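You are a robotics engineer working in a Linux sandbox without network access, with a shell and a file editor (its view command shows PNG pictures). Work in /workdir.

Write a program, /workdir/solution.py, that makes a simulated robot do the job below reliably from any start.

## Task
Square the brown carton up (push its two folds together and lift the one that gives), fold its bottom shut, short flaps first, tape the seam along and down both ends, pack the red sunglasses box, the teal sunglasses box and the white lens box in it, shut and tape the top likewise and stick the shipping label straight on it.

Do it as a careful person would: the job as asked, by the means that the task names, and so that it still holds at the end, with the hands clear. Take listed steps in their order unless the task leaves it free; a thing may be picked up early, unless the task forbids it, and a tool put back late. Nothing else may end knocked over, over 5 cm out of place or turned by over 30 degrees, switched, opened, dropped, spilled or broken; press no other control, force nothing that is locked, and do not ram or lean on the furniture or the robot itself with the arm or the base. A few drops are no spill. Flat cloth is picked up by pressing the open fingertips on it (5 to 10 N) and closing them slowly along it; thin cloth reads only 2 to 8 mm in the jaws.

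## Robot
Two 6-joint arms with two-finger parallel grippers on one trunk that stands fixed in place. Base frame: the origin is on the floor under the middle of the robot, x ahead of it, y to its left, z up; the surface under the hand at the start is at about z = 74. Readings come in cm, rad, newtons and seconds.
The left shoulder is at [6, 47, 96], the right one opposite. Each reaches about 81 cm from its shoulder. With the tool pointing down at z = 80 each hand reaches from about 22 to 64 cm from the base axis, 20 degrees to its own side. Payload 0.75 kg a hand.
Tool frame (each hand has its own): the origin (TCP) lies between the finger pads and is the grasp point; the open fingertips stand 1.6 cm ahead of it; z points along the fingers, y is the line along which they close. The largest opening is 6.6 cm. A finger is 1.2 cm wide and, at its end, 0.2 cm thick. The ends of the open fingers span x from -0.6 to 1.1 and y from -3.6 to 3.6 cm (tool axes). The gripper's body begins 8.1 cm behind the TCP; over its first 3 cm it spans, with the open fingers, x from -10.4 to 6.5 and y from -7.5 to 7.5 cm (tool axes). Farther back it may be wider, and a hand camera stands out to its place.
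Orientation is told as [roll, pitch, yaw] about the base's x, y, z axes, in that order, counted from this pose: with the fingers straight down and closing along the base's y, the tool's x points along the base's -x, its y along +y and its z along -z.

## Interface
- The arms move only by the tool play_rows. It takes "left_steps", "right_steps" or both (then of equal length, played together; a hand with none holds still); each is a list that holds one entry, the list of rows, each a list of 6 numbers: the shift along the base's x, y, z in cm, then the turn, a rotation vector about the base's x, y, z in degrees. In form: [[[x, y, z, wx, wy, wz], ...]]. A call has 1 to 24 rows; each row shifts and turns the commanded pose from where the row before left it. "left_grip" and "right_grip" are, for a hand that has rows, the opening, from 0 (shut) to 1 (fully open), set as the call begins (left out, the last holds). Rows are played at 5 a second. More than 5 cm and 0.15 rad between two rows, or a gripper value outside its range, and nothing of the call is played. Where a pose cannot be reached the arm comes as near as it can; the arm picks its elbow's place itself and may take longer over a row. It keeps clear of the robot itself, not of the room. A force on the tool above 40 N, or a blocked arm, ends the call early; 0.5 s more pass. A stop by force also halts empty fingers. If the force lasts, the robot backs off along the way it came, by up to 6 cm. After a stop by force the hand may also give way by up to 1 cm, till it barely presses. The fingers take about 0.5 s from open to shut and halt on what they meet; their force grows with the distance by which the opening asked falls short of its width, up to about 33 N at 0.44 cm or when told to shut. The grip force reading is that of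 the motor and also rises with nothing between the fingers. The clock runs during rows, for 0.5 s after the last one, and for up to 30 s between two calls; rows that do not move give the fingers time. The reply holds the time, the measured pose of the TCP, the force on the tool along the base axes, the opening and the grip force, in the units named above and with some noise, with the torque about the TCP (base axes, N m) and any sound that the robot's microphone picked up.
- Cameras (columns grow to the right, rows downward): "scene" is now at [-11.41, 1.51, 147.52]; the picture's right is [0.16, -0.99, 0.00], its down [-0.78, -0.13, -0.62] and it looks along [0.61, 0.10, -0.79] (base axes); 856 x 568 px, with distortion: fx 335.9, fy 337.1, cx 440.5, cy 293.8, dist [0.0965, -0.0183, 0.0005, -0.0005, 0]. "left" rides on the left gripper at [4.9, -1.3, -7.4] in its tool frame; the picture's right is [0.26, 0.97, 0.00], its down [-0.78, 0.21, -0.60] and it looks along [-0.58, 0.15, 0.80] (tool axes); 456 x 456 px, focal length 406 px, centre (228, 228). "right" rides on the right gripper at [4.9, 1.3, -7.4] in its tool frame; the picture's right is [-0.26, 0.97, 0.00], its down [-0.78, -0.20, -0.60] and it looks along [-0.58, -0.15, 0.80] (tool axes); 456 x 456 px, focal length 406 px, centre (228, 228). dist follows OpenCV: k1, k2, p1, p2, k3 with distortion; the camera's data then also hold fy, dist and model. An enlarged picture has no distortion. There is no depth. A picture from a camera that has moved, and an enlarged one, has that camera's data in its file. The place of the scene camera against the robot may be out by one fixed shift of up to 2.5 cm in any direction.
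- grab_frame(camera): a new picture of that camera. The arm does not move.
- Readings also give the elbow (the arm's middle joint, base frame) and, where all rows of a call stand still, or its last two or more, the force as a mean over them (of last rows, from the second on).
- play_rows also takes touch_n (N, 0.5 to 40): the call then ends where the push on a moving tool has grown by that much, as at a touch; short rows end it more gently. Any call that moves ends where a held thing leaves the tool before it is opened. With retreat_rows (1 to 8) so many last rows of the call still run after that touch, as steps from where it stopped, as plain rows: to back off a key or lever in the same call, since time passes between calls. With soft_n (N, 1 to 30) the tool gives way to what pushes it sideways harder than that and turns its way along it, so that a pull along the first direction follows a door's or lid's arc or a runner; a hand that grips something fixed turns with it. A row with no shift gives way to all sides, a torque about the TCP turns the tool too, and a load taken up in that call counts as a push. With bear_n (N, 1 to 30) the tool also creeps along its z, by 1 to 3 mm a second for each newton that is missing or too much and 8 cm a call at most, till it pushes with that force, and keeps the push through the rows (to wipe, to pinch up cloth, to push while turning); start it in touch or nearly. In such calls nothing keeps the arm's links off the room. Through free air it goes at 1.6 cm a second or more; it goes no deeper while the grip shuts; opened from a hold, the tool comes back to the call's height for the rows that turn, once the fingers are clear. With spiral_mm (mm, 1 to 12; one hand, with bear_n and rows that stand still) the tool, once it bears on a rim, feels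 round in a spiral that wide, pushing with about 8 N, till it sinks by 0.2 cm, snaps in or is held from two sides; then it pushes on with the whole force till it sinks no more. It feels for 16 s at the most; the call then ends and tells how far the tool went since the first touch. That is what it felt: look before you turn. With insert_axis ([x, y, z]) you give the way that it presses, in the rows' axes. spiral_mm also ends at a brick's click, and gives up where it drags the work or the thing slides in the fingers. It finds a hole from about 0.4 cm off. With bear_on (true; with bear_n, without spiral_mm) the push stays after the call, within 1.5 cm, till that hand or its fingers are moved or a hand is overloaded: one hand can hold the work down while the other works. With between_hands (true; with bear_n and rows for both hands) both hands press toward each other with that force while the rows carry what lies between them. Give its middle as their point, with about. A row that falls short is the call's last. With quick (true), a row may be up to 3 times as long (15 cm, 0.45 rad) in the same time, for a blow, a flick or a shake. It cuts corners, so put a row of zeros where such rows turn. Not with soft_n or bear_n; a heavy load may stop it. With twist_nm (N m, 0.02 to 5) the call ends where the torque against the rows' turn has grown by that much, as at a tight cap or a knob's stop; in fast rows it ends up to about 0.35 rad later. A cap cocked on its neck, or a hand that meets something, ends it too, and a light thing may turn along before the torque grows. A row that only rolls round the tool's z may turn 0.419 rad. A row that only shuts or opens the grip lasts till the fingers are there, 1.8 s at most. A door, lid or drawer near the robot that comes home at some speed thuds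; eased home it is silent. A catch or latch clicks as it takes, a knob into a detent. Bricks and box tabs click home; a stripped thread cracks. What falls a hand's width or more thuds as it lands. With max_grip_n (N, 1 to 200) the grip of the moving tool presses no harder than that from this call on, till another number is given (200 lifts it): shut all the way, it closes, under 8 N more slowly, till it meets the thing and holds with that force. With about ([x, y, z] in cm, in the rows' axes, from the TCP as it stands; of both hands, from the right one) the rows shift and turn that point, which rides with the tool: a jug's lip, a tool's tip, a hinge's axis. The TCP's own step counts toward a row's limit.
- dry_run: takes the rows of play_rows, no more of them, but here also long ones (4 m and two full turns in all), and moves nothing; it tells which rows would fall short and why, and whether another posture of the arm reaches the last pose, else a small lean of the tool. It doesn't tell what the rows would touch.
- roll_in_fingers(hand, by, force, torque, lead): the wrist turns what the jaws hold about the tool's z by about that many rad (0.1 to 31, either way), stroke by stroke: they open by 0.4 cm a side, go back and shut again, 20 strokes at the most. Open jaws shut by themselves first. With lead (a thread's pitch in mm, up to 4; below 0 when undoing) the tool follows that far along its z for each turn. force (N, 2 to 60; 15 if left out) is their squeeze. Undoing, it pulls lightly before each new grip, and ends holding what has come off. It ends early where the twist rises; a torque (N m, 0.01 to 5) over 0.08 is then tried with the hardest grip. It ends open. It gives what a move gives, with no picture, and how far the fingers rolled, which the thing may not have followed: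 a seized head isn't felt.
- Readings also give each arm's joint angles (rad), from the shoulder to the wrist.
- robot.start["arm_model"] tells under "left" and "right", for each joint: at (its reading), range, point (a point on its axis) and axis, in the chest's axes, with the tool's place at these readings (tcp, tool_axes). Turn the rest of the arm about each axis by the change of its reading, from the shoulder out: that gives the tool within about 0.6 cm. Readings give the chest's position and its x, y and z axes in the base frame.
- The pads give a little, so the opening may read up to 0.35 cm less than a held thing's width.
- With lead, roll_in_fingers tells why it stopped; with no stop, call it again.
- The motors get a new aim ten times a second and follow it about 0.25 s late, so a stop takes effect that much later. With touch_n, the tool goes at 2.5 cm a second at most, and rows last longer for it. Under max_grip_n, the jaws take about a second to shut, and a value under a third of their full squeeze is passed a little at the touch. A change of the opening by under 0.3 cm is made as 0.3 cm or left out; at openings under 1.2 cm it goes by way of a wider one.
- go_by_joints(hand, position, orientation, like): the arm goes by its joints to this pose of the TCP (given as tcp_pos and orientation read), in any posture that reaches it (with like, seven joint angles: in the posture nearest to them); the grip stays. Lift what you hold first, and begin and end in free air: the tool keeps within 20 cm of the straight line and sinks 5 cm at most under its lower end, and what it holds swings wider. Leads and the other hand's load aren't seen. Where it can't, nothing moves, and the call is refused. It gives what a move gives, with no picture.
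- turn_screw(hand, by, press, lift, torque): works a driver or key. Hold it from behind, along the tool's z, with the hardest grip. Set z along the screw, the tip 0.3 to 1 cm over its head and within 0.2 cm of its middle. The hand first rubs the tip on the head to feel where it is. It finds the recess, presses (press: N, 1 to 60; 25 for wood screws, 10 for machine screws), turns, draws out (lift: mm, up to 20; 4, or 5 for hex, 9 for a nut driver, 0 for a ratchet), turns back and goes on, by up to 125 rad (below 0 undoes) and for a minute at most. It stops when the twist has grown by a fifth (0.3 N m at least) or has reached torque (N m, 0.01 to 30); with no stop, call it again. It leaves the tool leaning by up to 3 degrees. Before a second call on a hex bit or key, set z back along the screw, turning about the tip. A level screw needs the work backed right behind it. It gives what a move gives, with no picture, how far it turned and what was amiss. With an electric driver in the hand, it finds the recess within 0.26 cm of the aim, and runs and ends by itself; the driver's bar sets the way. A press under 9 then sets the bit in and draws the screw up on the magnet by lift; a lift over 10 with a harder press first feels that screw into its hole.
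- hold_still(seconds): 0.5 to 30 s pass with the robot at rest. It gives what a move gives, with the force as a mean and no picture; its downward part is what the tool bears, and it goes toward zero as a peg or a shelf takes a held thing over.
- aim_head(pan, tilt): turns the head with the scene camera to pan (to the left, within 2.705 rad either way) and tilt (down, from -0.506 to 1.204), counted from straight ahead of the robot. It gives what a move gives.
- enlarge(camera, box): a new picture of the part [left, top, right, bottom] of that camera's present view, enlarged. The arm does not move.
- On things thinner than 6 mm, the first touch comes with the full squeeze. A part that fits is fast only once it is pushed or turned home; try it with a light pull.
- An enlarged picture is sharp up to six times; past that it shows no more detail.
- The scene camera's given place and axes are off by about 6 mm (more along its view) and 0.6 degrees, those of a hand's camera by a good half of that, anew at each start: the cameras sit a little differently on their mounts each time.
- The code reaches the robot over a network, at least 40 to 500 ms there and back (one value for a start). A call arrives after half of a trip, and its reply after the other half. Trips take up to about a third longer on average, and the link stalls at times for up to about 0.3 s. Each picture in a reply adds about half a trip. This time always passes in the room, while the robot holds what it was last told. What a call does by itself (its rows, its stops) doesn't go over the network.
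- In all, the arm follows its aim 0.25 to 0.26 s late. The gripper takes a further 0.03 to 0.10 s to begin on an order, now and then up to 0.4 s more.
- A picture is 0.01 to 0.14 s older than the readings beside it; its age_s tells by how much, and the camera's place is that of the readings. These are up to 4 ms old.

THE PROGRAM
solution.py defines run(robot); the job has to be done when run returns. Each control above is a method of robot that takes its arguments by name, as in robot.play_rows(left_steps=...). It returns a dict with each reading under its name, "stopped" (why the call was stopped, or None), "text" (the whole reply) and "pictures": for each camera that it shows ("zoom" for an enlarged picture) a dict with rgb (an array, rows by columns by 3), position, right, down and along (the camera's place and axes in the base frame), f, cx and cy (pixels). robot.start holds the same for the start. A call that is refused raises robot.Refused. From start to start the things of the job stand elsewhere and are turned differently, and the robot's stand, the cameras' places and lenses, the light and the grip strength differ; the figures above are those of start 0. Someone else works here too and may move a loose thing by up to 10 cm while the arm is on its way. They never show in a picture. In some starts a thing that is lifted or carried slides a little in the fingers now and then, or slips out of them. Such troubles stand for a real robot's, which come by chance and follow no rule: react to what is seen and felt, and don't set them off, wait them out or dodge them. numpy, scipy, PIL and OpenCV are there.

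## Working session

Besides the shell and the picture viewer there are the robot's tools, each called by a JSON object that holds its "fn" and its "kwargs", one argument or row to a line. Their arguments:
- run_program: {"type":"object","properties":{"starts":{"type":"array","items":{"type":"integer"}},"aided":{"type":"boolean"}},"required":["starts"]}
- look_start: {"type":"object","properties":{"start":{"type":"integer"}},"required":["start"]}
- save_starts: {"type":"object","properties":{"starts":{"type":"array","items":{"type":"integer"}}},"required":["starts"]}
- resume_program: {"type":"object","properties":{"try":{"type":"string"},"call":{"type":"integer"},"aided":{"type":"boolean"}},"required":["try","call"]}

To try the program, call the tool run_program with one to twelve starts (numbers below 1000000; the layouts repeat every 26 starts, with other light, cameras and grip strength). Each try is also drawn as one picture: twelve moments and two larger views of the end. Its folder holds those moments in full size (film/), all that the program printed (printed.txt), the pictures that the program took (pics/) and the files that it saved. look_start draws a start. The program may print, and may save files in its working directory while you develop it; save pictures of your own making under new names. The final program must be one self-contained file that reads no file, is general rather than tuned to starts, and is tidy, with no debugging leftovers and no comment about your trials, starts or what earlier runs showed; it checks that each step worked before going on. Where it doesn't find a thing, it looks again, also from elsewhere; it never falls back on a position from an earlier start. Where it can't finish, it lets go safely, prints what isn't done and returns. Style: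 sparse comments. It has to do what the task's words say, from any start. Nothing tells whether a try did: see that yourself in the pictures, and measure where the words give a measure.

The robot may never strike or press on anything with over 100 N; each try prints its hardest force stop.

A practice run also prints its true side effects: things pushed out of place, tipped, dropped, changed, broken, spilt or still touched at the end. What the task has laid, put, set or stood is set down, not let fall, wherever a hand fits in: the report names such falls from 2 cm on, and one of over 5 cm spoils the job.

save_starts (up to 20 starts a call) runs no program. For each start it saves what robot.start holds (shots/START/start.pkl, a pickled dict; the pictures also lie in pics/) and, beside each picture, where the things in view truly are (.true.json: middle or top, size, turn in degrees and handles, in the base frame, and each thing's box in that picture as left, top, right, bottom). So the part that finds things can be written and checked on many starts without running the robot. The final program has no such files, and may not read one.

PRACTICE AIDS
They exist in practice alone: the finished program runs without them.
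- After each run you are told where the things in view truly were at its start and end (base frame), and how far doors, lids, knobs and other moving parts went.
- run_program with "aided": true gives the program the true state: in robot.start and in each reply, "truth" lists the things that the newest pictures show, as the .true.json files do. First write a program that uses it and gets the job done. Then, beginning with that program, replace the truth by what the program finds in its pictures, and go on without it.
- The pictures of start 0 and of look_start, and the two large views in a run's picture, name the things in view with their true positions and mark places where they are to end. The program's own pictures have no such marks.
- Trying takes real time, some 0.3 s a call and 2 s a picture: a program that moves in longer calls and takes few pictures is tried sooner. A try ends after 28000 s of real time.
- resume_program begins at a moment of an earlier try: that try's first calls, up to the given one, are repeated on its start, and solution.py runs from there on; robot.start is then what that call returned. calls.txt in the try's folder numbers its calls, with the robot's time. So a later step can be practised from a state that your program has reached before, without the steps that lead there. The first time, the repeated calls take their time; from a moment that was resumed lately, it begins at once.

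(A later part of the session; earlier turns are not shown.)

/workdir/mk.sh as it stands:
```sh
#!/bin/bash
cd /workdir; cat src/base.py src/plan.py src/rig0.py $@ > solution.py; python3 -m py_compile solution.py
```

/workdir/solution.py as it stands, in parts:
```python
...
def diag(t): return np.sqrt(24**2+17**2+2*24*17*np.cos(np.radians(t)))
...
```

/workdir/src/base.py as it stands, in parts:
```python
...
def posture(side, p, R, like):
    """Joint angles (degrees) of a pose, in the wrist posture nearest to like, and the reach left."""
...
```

{"fn": "resume_program", "kwargs": {
  "try": "034_start5",
  "call": 93,
  "aided": true
}}

```text
start 5: the program ran to its end; ended at 207 s after 22 calls; force stops 0; side effects: parcel is still touched; parcel back is still touched; parcel left bottom is still touched; parcel back bottom is still touched; picture: runs/036_start5/film.png
truly, at the start (base frame, cm): brown carton middle [49.9, -6.0, 74.2], turned -90.0 degrees; red sunglasses box middle [38.6, 12.4, 76.1], turned -156.0 degrees; brown carton inside top [45.4, -6.0, 82.8], turned -90.0 degrees; teal sunglasses box middle [40.8, 28.2, 76.1], turned 39.0 degrees; white lens box middle [66.0, 11.1, 76.0], turned -141.0 degrees; shipping label middle [65.9, 24.0, 81.5], turned -90.0 degrees; brown carton left bottom flap middle [40.9, -2.5, 74.9], turned to 0.0 degrees (shut 90.0, open 0.0); brown carton front bottom flap middle [40.5, -6.0, 74.2], turned to 0.0 degrees (shut 90.0, open 0.0); brown carton left wall middle [49.9, -2.5, 74.9], turned to 2.0 degrees (shut 90.0, open 0.0); brown carton back bottom flap middle [40.5, -23.0, 75.2], turned to 0.0 degrees (shut 90.0, open 0.0); brown carton right bottom flap middle [40.9, -26.5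, 74.5], turned to -0.0 degrees (shut 90.0, open 0.0); label feeder middle [68.5, 24.0, 77.7], turned -90.0 degrees; brown carton back wall middle [49.9, -23.0, 75.2], turned to 178.0 degrees (shut 90.0, open 0.0); brown carton left top flap middle [58.9, -2.5, 74.9], turned to 0.0 degrees (shut 90.0, open 0.0); brown carton front top flap middle [59.3, -6.0, 74.2], turned to 0.0 degrees (shut 90.0, open 0.0); brown carton back top flap middle [59.3, -23.0, 75.2], turned to 0.0 degrees (shut 90.0, open 0.0)
truly, at the end (base frame, cm): brown carton middle [21.6, -10.6, 87.2], turned -114.0 degrees; red sunglasses box middle [38.4, 12.6, 76.1], turned -156.0 degrees; brown carton inside top [28.0, -14.0, 93.7], turned -114.0 degrees; teal sunglasses box middle [40.8, 28.2, 76.1], turned 39.0 degrees; white lens box middle [66.3, 11.4, 76.0], turned -138.0 degrees; shipping label middle [65.9, 24.0, 81.5], turned -90.0 degrees; brown carton left bottom flap middle [31.4, -6.6, 94.9], turned to 84.6 degrees (shut 90.0, open 0.0); brown carton back bottom flap middle [35.1, -17.0, 100.8], turned to -7.9 degrees (shut 90.0, open 0.0); brown carton back wall middle [37.1, -17.1, 91.7], turned to 87.7 degrees (shut 90.0, open 0.0); brown carton left wall middle [34.3, -2.8, 90.3], turned to 92.3 degrees (shut 90.0, open 0.0); brown carton back top flap middle [39.5, -17.5, 82.6], turned to 0.8 degrees (shut 90.0, open 0.0); brown carton front bottom flap middle [19.1, -10.2, 96.2], turned to -1.4 degrees (shut 90.0, open 0.0); brown carton right bottom flap middle [24.1, -21.1, 95.1], turned to 63.4 degrees (shut 90.0, open 0.0); brown carton left top flap middle [36.7, -3.1, 81.7], turned to -1.0 degrees (shut 90.0, open 0.0); brown carton right wall middle [24.4, -25.0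, 88.5], turned to 92.3 degrees (shut 90.0, open 0.0); brown carton front top flap middle [24.1, -11.0, 78.1], turned to -0.4 degrees (shut 90.0, open 0.0)
truly, parts that move: brown carton left bottom flap turns from 90 (shut) to 0 (open) degrees: 0 at the start, 0 to 127.6 on the way, 84.6 at the end; brown carton front bottom flap turns from 90 (shut) to 0 (open) degrees: 0 at the start, -2.5 to 0 on the way, -1.4 at the end; brown carton left wall turns from 90 (shut) to 0 (open) degrees: 2 at the start, 2 to 92.3 on the way, 92.3 at the end; brown carton back bottom flap turns from 90 (shut) to 0 (open) degrees: 0 at the start, -7.9 to 8.3 on the way, -7.9 at the end; brown carton right bottom flap turns from 90 (shut) to 0 (open) degrees: -0 at the start, -0 to 117.7 on the way, 63.4 at the end; brown carton back wall turns from 90 (shut) to 0 (open) degrees: 178 at the start, 87.7 to 178 on the way, 87.7 at the end; brown carton left top flap turns from 90 (shut) to 0 (open) degrees: 0 at the start, -1.3 to 3.4 on the way, -1 at the end; brown carton front top flap turns from 90 (shut) to 0 (open) degrees: 0 at the start, -0.4 to 0 on the way, -0.4 at the end
 {'leftB': 68, 'leftwall': 89, 'rightB': 64} [ 37.9  -13.75  87.4 ] -91.0 89
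   left long 1.7 (20, 30, 1)
   right long 1.3 (20, -50, 1)
   hop left direct 0 options [34, -2]
   hop right direct -108 options [39, 23]
10 {'leftB': 68, 'leftwall': 89, 'rightB': 63} [ 33.15 -14.9   88.  ] -102.0 80
30 {'leftB': 68, 'leftwall': 91, 'rightB': 63} [ 31.95 -14.85  88.  ] -104.0 78
50 {'backB': 3, 'leftB': 70, 'leftwall': 89, 'rightB': 63} [ 30.15 -14.65  87.5 ] -105.0 81
75 {'backB': 5, 'leftB': 79, 'leftwall': 90, 'rightB': 63} [ 29.15 -14.45  87.25] -109.0 84
90 {'backB': 6, 'leftB': 88, 'leftwall': 90, 'rightB': 63} [ 29.25 -14.55  87.3 ] -109.0 84
100 {'backB': 8, 'leftB': 97, 'leftwall': 91, 'rightB': 64} [ 29.3  -14.55  87.25] -109.0 84
 t=192 | l p[ 34.9 -10.   94.1] e[-1.05 -0.47  0.31] r[-0.1  0.  -1. ] F[-6.   5.1  6.2] g2.92 q[ -3.  45. -22.] | r p[ 41.6 -12.8  95.7] e[ 1.73 -0.39  2.37] r[ 1.5  1.9 -5.3] F[18.7 -2.8 26.4] g2.95 q[ 60.  63. -93.]
free {'backB': -8, 'leftB': 85, 'leftwall': 92, 'rightB': 63} [ 29.35 -13.85  89.45] -114.0 75
```

```bash
cd /workdir
mkdir -p old; mv src/plan.py src/rig0.py mk.sh old/; cp src/base.py old/
cat > src/10_core.py <<'E'
"""Squares up a carton, shuts and tapes it, packs it and labels it. Lengths are in cm, angles in degrees."""
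from itertools import product

import cv2
import numpy as np
from scipy import ndimage
from scipy.optimize import least_squares, minimize
from scipy.spatial.transform import Rotation

TABLE = 74.0
EX, EY, EZ = np.eye(3)
DOWN = np.diag([-1.0, 1.0, -1.0])
SIDES = ("left", "right")
OPEN = 6.6


class Trouble(Exception):
    """A step did not work."""


# ---------------------------------------------------------------- geometry

def vec(*v):
    return np.array(v, float)


def norm(v):
    return float(np.linalg.norm(v))


def unit(v):
    return np.asarray(v, float) / (norm(v) + 1e-12)


def sin(deg):
    return np.sin(np.radians(deg))


def cos(deg):
    return np.cos(np.radians(deg))


def spin(w):
    return cv2.Rodrigues(np.radians(np.asarray(w, float)))[0]


def turn(axis, deg):
    return spin(unit(axis) * deg)


def rotvec(R):
    return np.degrees(Rotation.from_matrix(R).as_rotvec())


def wrap(a, period=360.0):
    return (a + period / 2) % period - period / 2


def heading(deg):
    return vec(cos(deg), sin(deg), 0)


def azimuth(v):
    return float(np.degrees(np.arctan2(v[1], v[0])))


def level(p, z):
    return vec(p[0], p[1], z)


def tool(z, y):
    """Tool axes with the fingers along z, closing as nearly as possible along y."""
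    z = unit(z)
    y = unit(y - z * np.dot(y, z))
    return np.column_stack([np.cross(y, z), y, z])


def leaning(yaw, lean, roll=0.0):
    """Fingers down, leaning toward the heading yaw; without roll the hand camera is below."""
    return turn(EZ, yaw) @ turn(EY, -lean) @ DOWN @ turn(EZ, roll)


def tip(p, R):
    """The pose that puts the fingertips at p."""
    return p - 1.6 * R[:, 2], R


def shifted(pose, d):
    return pose[0] + d, pose[1]


def backed(pose, d):
    return shifted(pose, -d * pose[1][:, 2])


def between(path, cm=3.0, deg=6.0):
    yield path[0]
    for (p, R), (q, S) in zip(path, path[1:]):
        w = rotvec(S @ R.T)
        n = int(max(norm(q - p) / cm, norm(w) / deg)) + 1
        for t in np.arange(1, n + 1) / n:
            yield p + t * (q - p), spin(t * w) @ R


# ---------------------------------------------------------------- the arms

SHOULDER = {"left": vec(6, 47, 96), "right": vec(6, -47, 96)}
UPPER, FORE, HAND, CRANK = 30.594, 30.0, 20.0, 11.31
LIMITS = np.array([[-175, 175], [-104, 70], [16, 178], [-175, 175], [-105, 126], [-175, 175]], float)
FLANGE = np.array([[0, 0, -1.0], [0, 1, 0], [1, 0, 0]])


def elbow(side, q):
    return SHOULDER[side] + UPPER * (heading(q[0]) * sin(q[1] + CRANK) + EZ * cos(q[1] + CRANK))


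def forearm(q):
    return turn(EZ, q[0]) @ turn(EY, q[1] + q[2] - 90)


def reached(side, q):
    F = forearm(q)
    R = F @ turn(EX, q[3]) @ turn(EY, q[4]) @ turn(EX, q[5]) @ FLANGE.T
    return elbow(side, q) + FORE * F[:, 0] + HAND * R[:, 2], R


def postures(side, p, R):
    """The two elbow-up sets of joint angles of a pose, and the reach that is left."""
    w = p - HAND * R[:, 2] - SHOULDER[side]
    d = norm(w)
    bend = np.degrees(np.arccos(np.clip((d * d - UPPER ** 2 - FORE ** 2) / (2 * UPPER * FORE), -1, 1)))
    upper = np.degrees(np.arctan2(np.hypot(w[0], w[1]), w[2]) - np.arctan2(FORE * sin(bend), UPPER + FORE * cos(bend)))
    arm = [azimuth(w), upper - CRANK, bend + CRANK]
    M = forearm(arm).T @ R @ FLANGE
    a, b, c = np.degrees([np.arctan2(M[1, 0], -M[2, 0]), np.arccos(np.clip(M[0, 0], -1, 1)), np.arctan2(M[0, 1], M[0, 2])])
    return [vec(*arm, a, b, c), vec(*arm, wrap(a + 180), -b, wrap(c + 180))], UPPER + FORE - d


def margin(side, path, q):
    """The least room that the joints keep along a path begun in the posture q, and the last posture."""
    least = 90.0
    for p, R in between(path):
        both, spare = postures(side, p, R)
        both = [q + wrap(c - q) for c in both]
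        step = [np.abs(c - q)[3:].sum() for c in both]
        q = both[int(np.argmin(step))]
        least = min(least, (q - LIMITS[:, 0]).min(), (LIMITS[:, 1] - q).min(), 10 * (spare - 0.4), 110 - min(step))
    return least, q


def roomiest(side, path):
    """The most room that a path can be followed with, and the posture to begin it in."""
    return max(((margin(side, path, q)[0], q) for q in postures(side, *path[0])[0]), key=lambda m: m[0])


def arm_balls(side, p, R, gap=0.0):
    """Hand and forearm as balls (x, y, z, radius), without the last two centimetres of the fingers."""
    hand = [(-0.1 * d, k * (gap / 2 + 0.8 * r), 1.6 - d, r) for k in (-1, 1) for d, r in ((3.2, 0.9), (5.3, 1.4), (7.6, 1.8))]
    hand += [(x, y, -9.8, 1.8) for x in (-0.7, 0.7) for y in (-5.7, -2.9, 0, 2.9, 5.7)]
    hand += [(x, y, -10.2, 2.0) for x in (-8.4, -5.4) for y in (-0.6, 0.6)]
    hand += [(4.9, -1.3 if side == "left" else 1.3, -8.0, 1.7), (0, 0, -13.5, 3.4), (0, 0, -17, 3.4), (0, 0, -20.5, 3.6)]
    balls = np.array(hand)
    balls[:, :3] = p + balls[:, :3] @ R.T
    fore = np.linspace(p - HAND * R[:, 2], elbow(side, postures(side, p, R)[0][0]), 6)[1:]
    return np.vstack([balls, np.c_[fore, np.full(5, 3.4)]])


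def block(centre, axes, size):
    return np.asarray(centre, float), np.asarray(axes, float), np.asarray(size, float) / 2


STAND = block((-13, 0, 41.7), np.eye(3), (60, 200, 83.4))


def distance(points, box):
    centre, axes, half = box
    d = np.abs((points - centre) @ axes) - half
    return np.linalg.norm(np.maximum(d, 0), axis=-1) + np.minimum(d.max(-1), 0)


def clearance(balls, blocks, other=None):
    least = (balls[:, 2] - balls[:, 3]).min() - TABLE + 0.8
    for box in blocks:
        least = min(least, (distance(balls[:, :3], box) - balls[:, 3]).min())
    if other is not None:
        apart = np.linalg.norm(balls[:, None, :3] - other[:, :3], axis=2) - balls[:, None, 3] - other[:, 3]
        least = min(least, apart.min() - 2.0)
    return least


def merit(side, path, blocks, gap=0.0, others=None, floor=-9.0):
    """How well a path suits an arm, up to 2: the lesser of its clearance and a tenth of its joints' room."""
    least = min(2.0, *(postures(side, p, R)[1] - 0.4 for p, R in path))
    for i, (p, R) in enumerate(path):
        if least < floor:
            return least
        other = None if others is None else others[min(i, len(others) - 1)]
        least = min(least, clearance(arm_balls(side, p, R, gap), blocks, other))
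    return least if least < floor else min(least, roomiest(side, path)[0] / 10)


def choose(side, options, blocks, gap=0.0, others=None):
    """Of the options (cost, path, anything), the one whose merit exceeds its cost most; its merit comes first."""
    best, score = None, -np.inf
    for option in sorted(options, key=lambda o: o[0]):
        if 2.0 - option[0] <= score:
            break
        m = merit(side, option[1], blocks, gap, others, score + option[0])
        if m - option[0] > score:
            best, score = (m, *option[1:]), m - option[0]
    return best


class Rig:
    """Moves the arms and keeps track of the poses that they were told to take."""

    def __init__(self, robot):
        self.robot, self.state = robot, robot.start
        self.aim = {s: self.pose(s) for s in SIDES}

    def pose(self, side):
        R = Rotation.from_euler("xyz", self.state[side + "_orientation"]).as_matrix() @ DOWN
        return vec(*self.state[side + "_tcp_pos"]), R

    def tip(self, side):
        p, R = self.pose(side)
        return p + 1.6 * R[:, 2]

    def force(self, side):
        return vec(*self.state[side + "_wrist_force"])

    def gap(self, side):
        return self.state[side + "_finger_gap"]

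    def joints(self, side):
        q = np.degrees(np.delete(self.state[side + "_joint angles"], 2))
        return q * [-1, 1, 1, -1, 1, -1] if side == "left" else q

    def balls(self, side):
        return arm_balls(side, *self.pose(side), self.gap(side))

    def move(self, paths, speed=12.0, turning=35.0, gaps=None, **options):
        """Follows a pose or a list of poses with each hand named. With touch_n it tells whether it was stopped."""
        paths = {s: p if isinstance(p, list) else [p] for s, p in paths.items()}
        rows, at = {s: [] for s in paths}, dict(self.aim)
        for k in range(max(map(len, paths.values()))):
            legs = {}
            for s, path in paths.items():
                p, R = path[min(k, len(path) - 1)]
                legs[s], at[s] = np.r_[p - at[s][0], rotvec(R @ at[s][1].T)], (p, R)
            seconds = max(max(norm(d[:3]) / speed, norm(d[3:]) / turning) for d in legs.values())
            n = max(1, int(np.ceil(5 * seconds - 1e-6)))
            for s, d in legs.items():
                rows[s] += [(d / n).tolist()] * n
        for i in range(0, max(map(len, rows.values())), 24):
            call = {s + "_steps": [r[i:i + 24]] for s, r in rows.items()}
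            call.update({s + "_grip": float(np.clip(g / OPEN, 0, 1)) for s, g in (gaps or {}).items()})
            self.state = self.robot.play_rows(**call, **options)
            short = "out of reach" in self.state["text"]
            if self.state["stopped"] or short:
                self.aim.update({s: self.pose(s) for s in paths})
                if "touch_n" in options and not short:
                    return True
                raise Trouble(self.state["stopped"] or self.state["text"][self.state["text"].find("out of reach"):][:160])
        self.aim = at
        return False

    def nudge(self, side, d, **options):
        return self.move({side: shifted(self.aim[side], d)}, **options)

    def grip(self, side, gap, **options):
        self.move({side: self.aim[side]}, gaps={side: gap}, **options)

    def wait(self, seconds):
        self.state = self.robot.hold_still(seconds=seconds)

    def settle(self, side, p):
        """Takes up the lag that the joints' friction leaves."""
        lag = p - self.pose(side)[0]
        if norm(lag) > 0.15:
            self.nudge(side, lag * min(1.0, 1.5 / norm(lag)), speed=4)

    def touch(self, side, d, newtons=7):
        """Feels along d; friction can pass for a touch, so it takes two stops at one place. Gives the fingertips' place."""
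        end, last = shifted(self.aim[side], d), None
        for _ in range(8):
            if not self.move({side: end}, speed=2, touch_n=newtons):
                return None
            p = self.tip(side)
            if last is not None and (p - last) @ unit(d) < 0.2:
                break
            last = p
        return p

    def hop(self, side, q, halvings=3):
        p, R = reached(side, q)
        like = np.radians(np.insert(q * [-1, 1, 1, -1, 1, -1] if side == "left" else q, 2, 0))
        try:
            self.state = self.robot.go_by_joints(hand=side, position=p.tolist(), like=like.tolist(),
                                                 orientation=Rotation.from_matrix(R @ DOWN).as_euler("xyz").tolist())
        except self.robot.Refused as refusal:
            if not halvings:
                raise Trouble(str(refusal))
            self.hop(side, (self.joints(side) + q) / 2, halvings - 1)
            return self.hop(side, q, halvings - 1)
        if self.state["stopped"]:
            self.aim[side] = self.pose(side)
            raise Trouble(self.state["stopped"])
        self.aim[side] = p, R

    def travel(self, side, path, blocks, gap=None):
        """Goes through free air to the first pose of a path, in a posture that can follow the whole of it."""
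        other = self.balls(SIDES[side == "left"])
        start, now = self.pose(side), self.joints(side)
        room, goal = roomiest(side, path)
        for q in postures(side, *path[0])[0]:
            if q[4] * now[4] > 0 and margin(side, path, q)[0] >= min(room, 20):
                goal = q
        if gap is not None and gap < self.gap(side) - 0.3:
            self.grip(side, gap)

        def free(q):
            return clearance(arm_balls(side, *reached(side, q), self.gap(side)), blocks, other)

        def steps(a, b):
            return np.linspace(a, b, int(np.abs((b - a) * [1.6, 1.6, 1.4, 1, 1, 0.8]).max() / 7) + 2)[1:]

        def raised(q, yaw, reach):
            return np.r_[yaw, postures(side, SHOULDER[side] + vec(reach, 0, 12), DOWN)[0][0][1:3], q[3:]]

        routes = [[goal]] if goal[4] * now[4] > 0 else []
        for reach in (42, 34, 26):
            up, down = raised(now, now[0], reach), raised(goal, goal[0], reach)
            if goal[4] * now[4] > 0:
                routes += [[down, goal], [up, goal], [up, down, goal]]
            routes += [[up, raised(now, now[0] / 3, reach), raised(goal, now[0] / 3, reach), down, goal]]
        needed = min(3.0, free(now) - 0.3, free(goal) - 0.3)
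        scores = []
        for route in routes:
            scores.append(min(free(q) for a, b in zip([now] + route, route) for q in steps(a, b)))
            if scores[-1] >= needed:
                break
        if max(scores) < min(needed, 0):
            raise Trouble("no free way for the %s arm" % side)
        route, poses = routes[int(np.argmax(scores))], []
        self.aim[side] = self.aim[side] if norm(self.aim[side][0] - start[0]) < 1.5 else start
        for a, b in zip([now] + route, route):
            if a[4] * b[4] > 0 and min(abs(a[4]), abs(b[4])) > 12:
                poses += [reached(side, q) for q in steps(a, b)]
                continue
            if poses:
                self.move({side: poses}, speed=24, turning=42)
            poses = []
            self.hop(side, b)
        self.move({side: poses + [path[0]]}, speed=24, turning=42, gaps=None if gap is None else {side: gap})
E
cat > b.sh <<'E'
#!/bin/bash
cd /workdir; cat src/[0-9]*.py $@ > solution.py; python3 -m py_compile solution.py
E
chmod +x b.sh; cat > tmp/t1.py <<'E'
exec(open('/workdir/src/10_core.py').read())
import time
rng=np.random.default_rng(0)
for i in range(3):
    q=rng.uniform([-60,-30,30,-170,-100,-170],[60,40,140,170,100,170]); p,R=reached('left',q); print(q.round(1),[c.round(1) for c in postures('left',p,R)[0]])
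print(reached('left',np.degrees([-0.682,0.044,1.747,0,1.363,-0.681])))
t=time.time(); [merit('left',[(vec(40,0,90),leaning(-50,30)),(vec(42,0,85),leaning(-50,30))]*2,[STAND]*10) for i in range(100)]; print(time.time()-t)
E
python3 tmp/t1.py
```

```text
[  16.4  -11.1   34.5 -164.4   62.7  140.3] [array([  16.4,  -11.1,   34.5, -164.4,   62.7,  140.3]), array([ 16.4, -11.1,  34.5,  15.6, -62.7, -39.7])]
[  12.8   21.1   89.8  147.9   63.2 -169.1] [array([  12.8,   21.1,   89.8,  147.9,   63.2, -169.1]), array([ 12.8,  21.1,  89.8, -32.1, -63.2,  10.9])]
[  42.9  -27.6  110.3 -110.3   72.6   14.1] [array([  42.9,  -27.6,  110.3, -110.3,   72.6,   14.1]), array([  42.9,  -27.6,  110.3,   69.7,  -72.6, -165.9])]
(array([34.21218484, 24.09242237, 99.15561548]), array([[-9.99953075e-01,  1.03761852e-03, -9.63174436e-03],
       [ 9.62304175e-04,  9.99968955e-01,  7.82073182e-03],
       [ 9.63956028e-03,  7.81109617e-03, -9.99923030e-01]]))
0.2834031581878662
```

```bash
cd /workdir && ls && cat b.sh && cat src/10_core.py
```

```text
__pycache__
b.sh
exp
old
pics
pr.sh
runs
sh.sh
shots
solution.py
src
start0
tmp
#!/bin/bash
cd /workdir; cat src/[0-9]*.py $@ > solution.py; python3 -m py_compile solution.py
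"""Squares up a carton, shuts and tapes it, packs it and labels it. Lengths are in cm, angles in degrees."""
from itertools import product

import cv2
import numpy as np
from scipy import ndimage
from scipy.optimize import least_squares, minimize
from scipy.spatial.transform import Rotation

TABLE = 74.0
EX, EY, EZ = np.eye(3)
DOWN = np.diag([-1.0, 1.0, -1.0])
SIDES = ("left", "right")
OPEN = 6.6


class Trouble(Exception):
    """A step did not work."""


# ---------------------------------------------------------------- geometry

def vec(*v):
    return np.array(v, float)


def norm(v):
    return float(np.linalg.norm(v))


def unit(v):
    return np.asarray(v, float) / (norm(v) + 1e-12)


def sin(deg):
    return np.sin(np.radians(deg))


def cos(deg):
    return np.cos(np.radians(deg))


def spin(w):
    return cv2.Rodrigues(np.radians(np.asarray(w, float)))[0]


def turn(axis, deg):
    return spin(unit(axis) * deg)


def rotvec(R):
    return np.degrees(Rotation.from_matrix(R).as_rotvec())


def wrap(a, period=360.0):
    return (a + period / 2) % period - period / 2


def heading(deg):
    return vec(cos(deg), sin(deg), 0)


def azimuth(v):
    return float(np.degrees(np.arctan2(v[1], v[0])))


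def level(p, z):
    return vec(p[0], p[1], z)


def tool(z, y):
    """Tool axes with the fingers along z, closing as nearly as possible along y."""
    z = unit(z)
    y = unit(y - z * np.dot(y, z))
    return np.column_stack([np.cross(y, z), y, z])


def leaning(yaw, lean, roll=0.0):
    """Fingers down, leaning toward the heading yaw; without roll the hand camera is below."""
    return turn(EZ, yaw) @ turn(EY, -lean) @ DOWN @ turn(EZ, roll)


def tip(p, R):
    """The pose that puts the fingertips at p."""
    return p - 1.6 * R[:, 2], R


def shifted(pose, d):
    return pose[0] + d, pose[1]


def backed(pose, d):
    return shifted(pose, -d * pose[1][:, 2])


def between(path, cm=3.0, deg=6.0):
    yield path[0]
    for (p, R), (q, S) in zip(path, path[1:]):
        w = rotvec(S @ R.T)
        n = int(max(norm(q - p) / cm, norm(w) / deg)) + 1
        for t in np.arange(1, n + 1) / n:
            yield p + t * (q - p), spin(t * w) @ R


# ---------------------------------------------------------------- the arms

SHOULDER = {"left": vec(6, 47, 96), "right": vec(6, -47, 96)}
UPPER, FORE, HAND, CRANK = 30.594, 30.0, 20.0, 11.31
LIMITS = np.array([[-175, 175], [-104, 70], [16, 178], [-175, 175], [-105, 126], [-175, 175]], float)
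FLANGE = np.array([[0, 0, -1.0], [0, 1, 0], [1, 0, 0]])


def elbow(side, q):
    return SHOULDER[side] + UPPER * (heading(q[0]) * sin(q[1] + CRANK) + EZ * cos(q[1] + CRANK))


def forearm(q):
    return turn(EZ, q[0]) @ turn(EY, q[1] + q[2] - 90)


def reached(side, q):
    F = forearm(q)
    R = F @ turn(EX, q[3]) @ turn(EY, q[4]) @ turn(EX, q[5]) @ FLANGE.T
    return elbow(side, q) + FORE * F[:, 0] + HAND * R[:, 2], R


def postures(side, p, R):
    """The two elbow-up sets of joint angles of a pose, and the reach that is left."""
    w = p - HAND * R[:, 2] - SHOULDER[side]
    d = norm(w)
    bend = np.degrees(np.arccos(np.clip((d * d - UPPER ** 2 - FORE ** 2) / (2 * UPPER * FORE), -1, 1)))
    upper = np.degrees(np.arctan2(np.hypot(w[0], w[1]), w[2]) - np.arctan2(FORE * sin(bend), UPPER + FORE * cos(bend)))
    arm = [azimuth(w), upper - CRANK, bend + CRANK]
    M = forearm(arm).T @ R @ FLANGE
    a, b, c = np.degrees([np.arctan2(M[1, 0], -M[2, 0]), np.arccos(np.clip(M[0, 0], -1, 1)), np.arctan2(M[0, 1], M[0, 2])])
    return [vec(*arm, a, b, c), vec(*arm, wrap(a + 180), -b, wrap(c + 180))], UPPER + FORE - d


def margin(side, path, q):
    """The least room that the joints keep along a path begun in the posture q, and the last posture."""
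    least = 90.0
    for p, R in between(path):
        both, spare = postures(side, p, R)
        both = [q + wrap(c - q) for c in both]
        step = [np.abs(c - q)[3:].sum() for c in both]
        q = both[int(np.argmin(step))]
        least = min(least, (q - LIMITS[:, 0]).min(), (LIMITS[:, 1] - q).min(), 10 * (spare - 0.4), 110 - min(step))
    return least, q


def roomiest(side, path):
    """The most room that a path can be followed with, and the posture to begin it in."""
    return max(((margin(side, path, q)[0], q) for q in postures(side, *path[0])[0]), key=lambda m: m[0])


def arm_balls(side, p, R, gap=0.0):
    """Hand and forearm as balls (x, y, z, radius), without the last two centimetres of the fingers."""
    hand = [(-0.1 * d, k * (gap / 2 + 0.8 * r), 1.6 - d, r) for k in (-1, 1) for d, r in ((3.2, 0.9), (5.3, 1.4), (7.6, 1.8))]
    hand += [(x, y, -9.8, 1.8) for x in (-0.7, 0.7) for y in (-5.7, -2.9, 0, 2.9, 5.7)]
    hand += [(x, y, -10.2, 2.0) for x in (-8.4, -5.4) for y in (-0.6, 0.6)]
    hand += [(4.9, -1.3 if side == "left" else 1.3, -8.0, 1.7), (0, 0, -13.5, 3.4), (0, 0, -17, 3.4), (0, 0, -20.5, 3.6)]
    balls = np.array(hand)
    balls[:, :3] = p + balls[:, :3] @ R.T
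    fore = np.linspace(p - HAND * R[:, 2], elbow(side, postures(side, p, R)[0][0]), 6)[1:]
    return np.vstack([balls, np.c_[fore, np.full(5, 3.4)]])


def block(centre, axes, size):
    return np.asarray(centre, float), np.asarray(axes, float), np.asarray(size, float) / 2


STAND = block((-13, 0, 41.7), np.eye(3), (60, 200, 83.4))


def distance(points, box):
    centre, axes, half = box
    d = np.abs((points - centre) @ axes) - half
    return np.linalg.norm(np.maximum(d, 0), axis=-1) + np.minimum(d.max(-1), 0)


def clearance(balls, blocks, other=None):
    least = (balls[:, 2] - balls[:, 3]).min() - TABLE + 0.8
    for box in blocks:
        least = min(least, (distance(balls[:, :3], box) - balls[:, 3]).min())
    if other is not None:
        apart = np.linalg.norm(balls[:, None, :3] - other[:, :3], axis=2) - balls[:, None, 3] - other[:, 3]
        least = min(least, apart.min() - 2.0)
    return least


def merit(side, path, blocks, gap=0.0, others=None, floor=-9.0):
    """How well a path suits an arm, up to 2: the lesser of its clearance and a tenth of its joints' room."""
    least = min(2.0, *(postures(side, p, R)[1] - 0.4 for p, R in path))
    for i, (p, R) in enumerate(path):
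        if least < floor:
            return least
        other = None if others is None else others[min(i, len(others) - 1)]
        least = min(least, clearance(arm_balls(side, p, R, gap), blocks, other))
    return least if least < floor else min(least, roomiest(side, path)[0] / 10)


def choose(side, options, blocks, gap=0.0, others=None):
    """Of the options (cost, path, anything), the one whose merit exceeds its cost most; its merit comes first."""
    best, score = None, -np.inf
    for option in sorted(options, key=lambda o: o[0]):
        if 2.0 - option[0] <= score:
            break
        m = merit(side, option[1], blocks, gap, others, score + option[0])
        if m - option[0] > score:
            best, score = (m, *option[1:]), m - option[0]
    return best


class Rig:
    """Moves the arms and keeps track of the poses that they were told to take."""

    def __init__(self, robot):
        self.robot, self.state = robot, robot.start
        self.aim = {s: self.pose(s) for s in SIDES}

    def pose(self, side):
        R = Rotation.from_euler("xyz", self.state[side + "_orientation"]).as_matrix() @ DOWN
        return vec(*self.state[side + "_tcp_pos"]), R

    def tip(self, side):
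        p, R = self.pose(side)
        return p + 1.6 * R[:, 2]

    def force(self, side):
        return vec(*self.state[side + "_wrist_force"])

    def gap(self, side):
        return self.state[side + "_finger_gap"]

    def joints(self, side):
        q = np.degrees(np.delete(self.state[side + "_joint angles"], 2))
        return q * [-1, 1, 1, -1, 1, -1] if side == "left" else q

    def balls(self, side):
        return arm_balls(side, *self.pose(side), self.gap(side))

    def move(self, paths, speed=12.0, turning=35.0, gaps=None, **options):
        """Follows a pose or a list of poses with each hand named. With touch_n it tells whether it was stopped."""
        paths = {s: p if isinstance(p, list) else [p] for s, p in paths.items()}
        rows, at = {s: [] for s in paths}, dict(self.aim)
        for k in range(max(map(len, paths.values()))):
            legs = {}
            for s, path in paths.items():
                p, R = path[min(k, len(path) - 1)]
                legs[s], at[s] = np.r_[p - at[s][0], rotvec(R @ at[s][1].T)], (p, R)
            seconds = max(max(norm(d[:3]) / speed, norm(d[3:]) / turning) for d in legs.values())
            n = max(1, int(np.ceil(5 * seconds - 1e-6)))
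            for s, d in legs.items():
                rows[s] += [(d / n).tolist()] * n
        for i in range(0, max(map(len, rows.values())), 24):
            call = {s + "_steps": [r[i:i + 24]] for s, r in rows.items()}
            call.update({s + "_grip": float(np.clip(g / OPEN, 0, 1)) for s, g in (gaps or {}).items()})
            self.state = self.robot.play_rows(**call, **options)
            short = "out of reach" in self.state["text"]
            if self.state["stopped"] or short:
                self.aim.update({s: self.pose(s) for s in paths})
                if "touch_n" in options and not short:
                    return True
                raise Trouble(self.state["stopped"] or self.state["text"][self.state["text"].find("out of reach"):][:160])
        self.aim = at
        return False

    def nudge(self, side, d, **options):
        return self.move({side: shifted(self.aim[side], d)}, **options)

    def grip(self, side, gap, **options):
        self.move({side: self.aim[side]}, gaps={side: gap}, **options)

    def wait(self, seconds):
        self.state = self.robot.hold_still(seconds=seconds)

    def settle(self, side, p):
        """Takes up the lag that the joints' friction leaves."""
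        lag = p - self.pose(side)[0]
        if norm(lag) > 0.15:
            self.nudge(side, lag * min(1.0, 1.5 / norm(lag)), speed=4)

    def touch(self, side, d, newtons=7):
        """Feels along d; friction can pass for a touch, so it takes two stops at one place. Gives the fingertips' place."""
        end, last = shifted(self.aim[side], d), None
        for _ in range(8):
            if not self.move({side: end}, speed=2, touch_n=newtons):
                return None
            p = self.tip(side)
            if last is not None and (p - last) @ unit(d) < 0.2:
                break
            last = p
        return p

    def hop(self, side, q, halvings=3):
        p, R = reached(side, q)
        like = np.radians(np.insert(q * [-1, 1, 1, -1, 1, -1] if side == "left" else q, 2, 0))
        try:
            self.state = self.robot.go_by_joints(hand=side, position=p.tolist(), like=like.tolist(),
                                                 orientation=Rotation.from_matrix(R @ DOWN).as_euler("xyz").tolist())
        except self.robot.Refused as refusal:
            if not halvings:
                raise Trouble(str(refusal))
            self.hop(side, (self.joints(side) + q) / 2, halvings - 1)
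            return self.hop(side, q, halvings - 1)
        if self.state["stopped"]:
            self.aim[side] = self.pose(side)
            raise Trouble(self.state["stopped"])
        self.aim[side] = p, R

    def travel(self, side, path, blocks, gap=None):
        """Goes through free air to the first pose of a path, in a posture that can follow the whole of it."""
        other = self.balls(SIDES[side == "left"])
        start, now = self.pose(side), self.joints(side)
        room, goal = roomiest(side, path)
        for q in postures(side, *path[0])[0]:
            if q[4] * now[4] > 0 and margin(side, path, q)[0] >= min(room, 20):
                goal = q
        if gap is not None and gap < self.gap(side) - 0.3:
            self.grip(side, gap)

        def free(q):
            return clearance(arm_balls(side, *reached(side, q), self.gap(side)), blocks, other)

        def steps(a, b):
            return np.linspace(a, b, int(np.abs((b - a) * [1.6, 1.6, 1.4, 1, 1, 0.8]).max() / 7) + 2)[1:]

        def raised(q, yaw, reach):
            return np.r_[yaw, postures(side, SHOULDER[side] + vec(reach, 0, 12), DOWN)[0][0][1:3], q[3:]]

        routes = [[goal]] if goal[4] * now[4] > 0 else []
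        for reach in (42, 34, 26):
            up, down = raised(now, now[0], reach), raised(goal, goal[0], reach)
            if goal[4] * now[4] > 0:
                routes += [[down, goal], [up, goal], [up, down, goal]]
            routes += [[up, raised(now, now[0] / 3, reach), raised(goal, now[0] / 3, reach), down, goal]]
        needed = min(3.0, free(now) - 0.3, free(goal) - 0.3)
        scores = []
        for route in routes:
            scores.append(min(free(q) for a, b in zip([now] + route, route) for q in steps(a, b)))
            if scores[-1] >= needed:
                break
        if max(scores) < min(needed, 0):
            raise Trouble("no free way for the %s arm" % side)
        route, poses = routes[int(np.argmax(scores))], []
        self.aim[side] = self.aim[side] if norm(self.aim[side][0] - start[0]) < 1.5 else start
        for a, b in zip([now] + route, route):
            if a[4] * b[4] > 0 and min(abs(a[4]), abs(b[4])) > 12:
                poses += [reached(side, q) for q in steps(a, b)]
                continue
            if poses:
                self.move({side: poses}, speed=24, turning=42)
            poses = []
            self.hop(side, b)
        self.move({side: poses + [path[0]]}, speed=24, turning=42, gaps=None if gap is None else {side: gap})
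```

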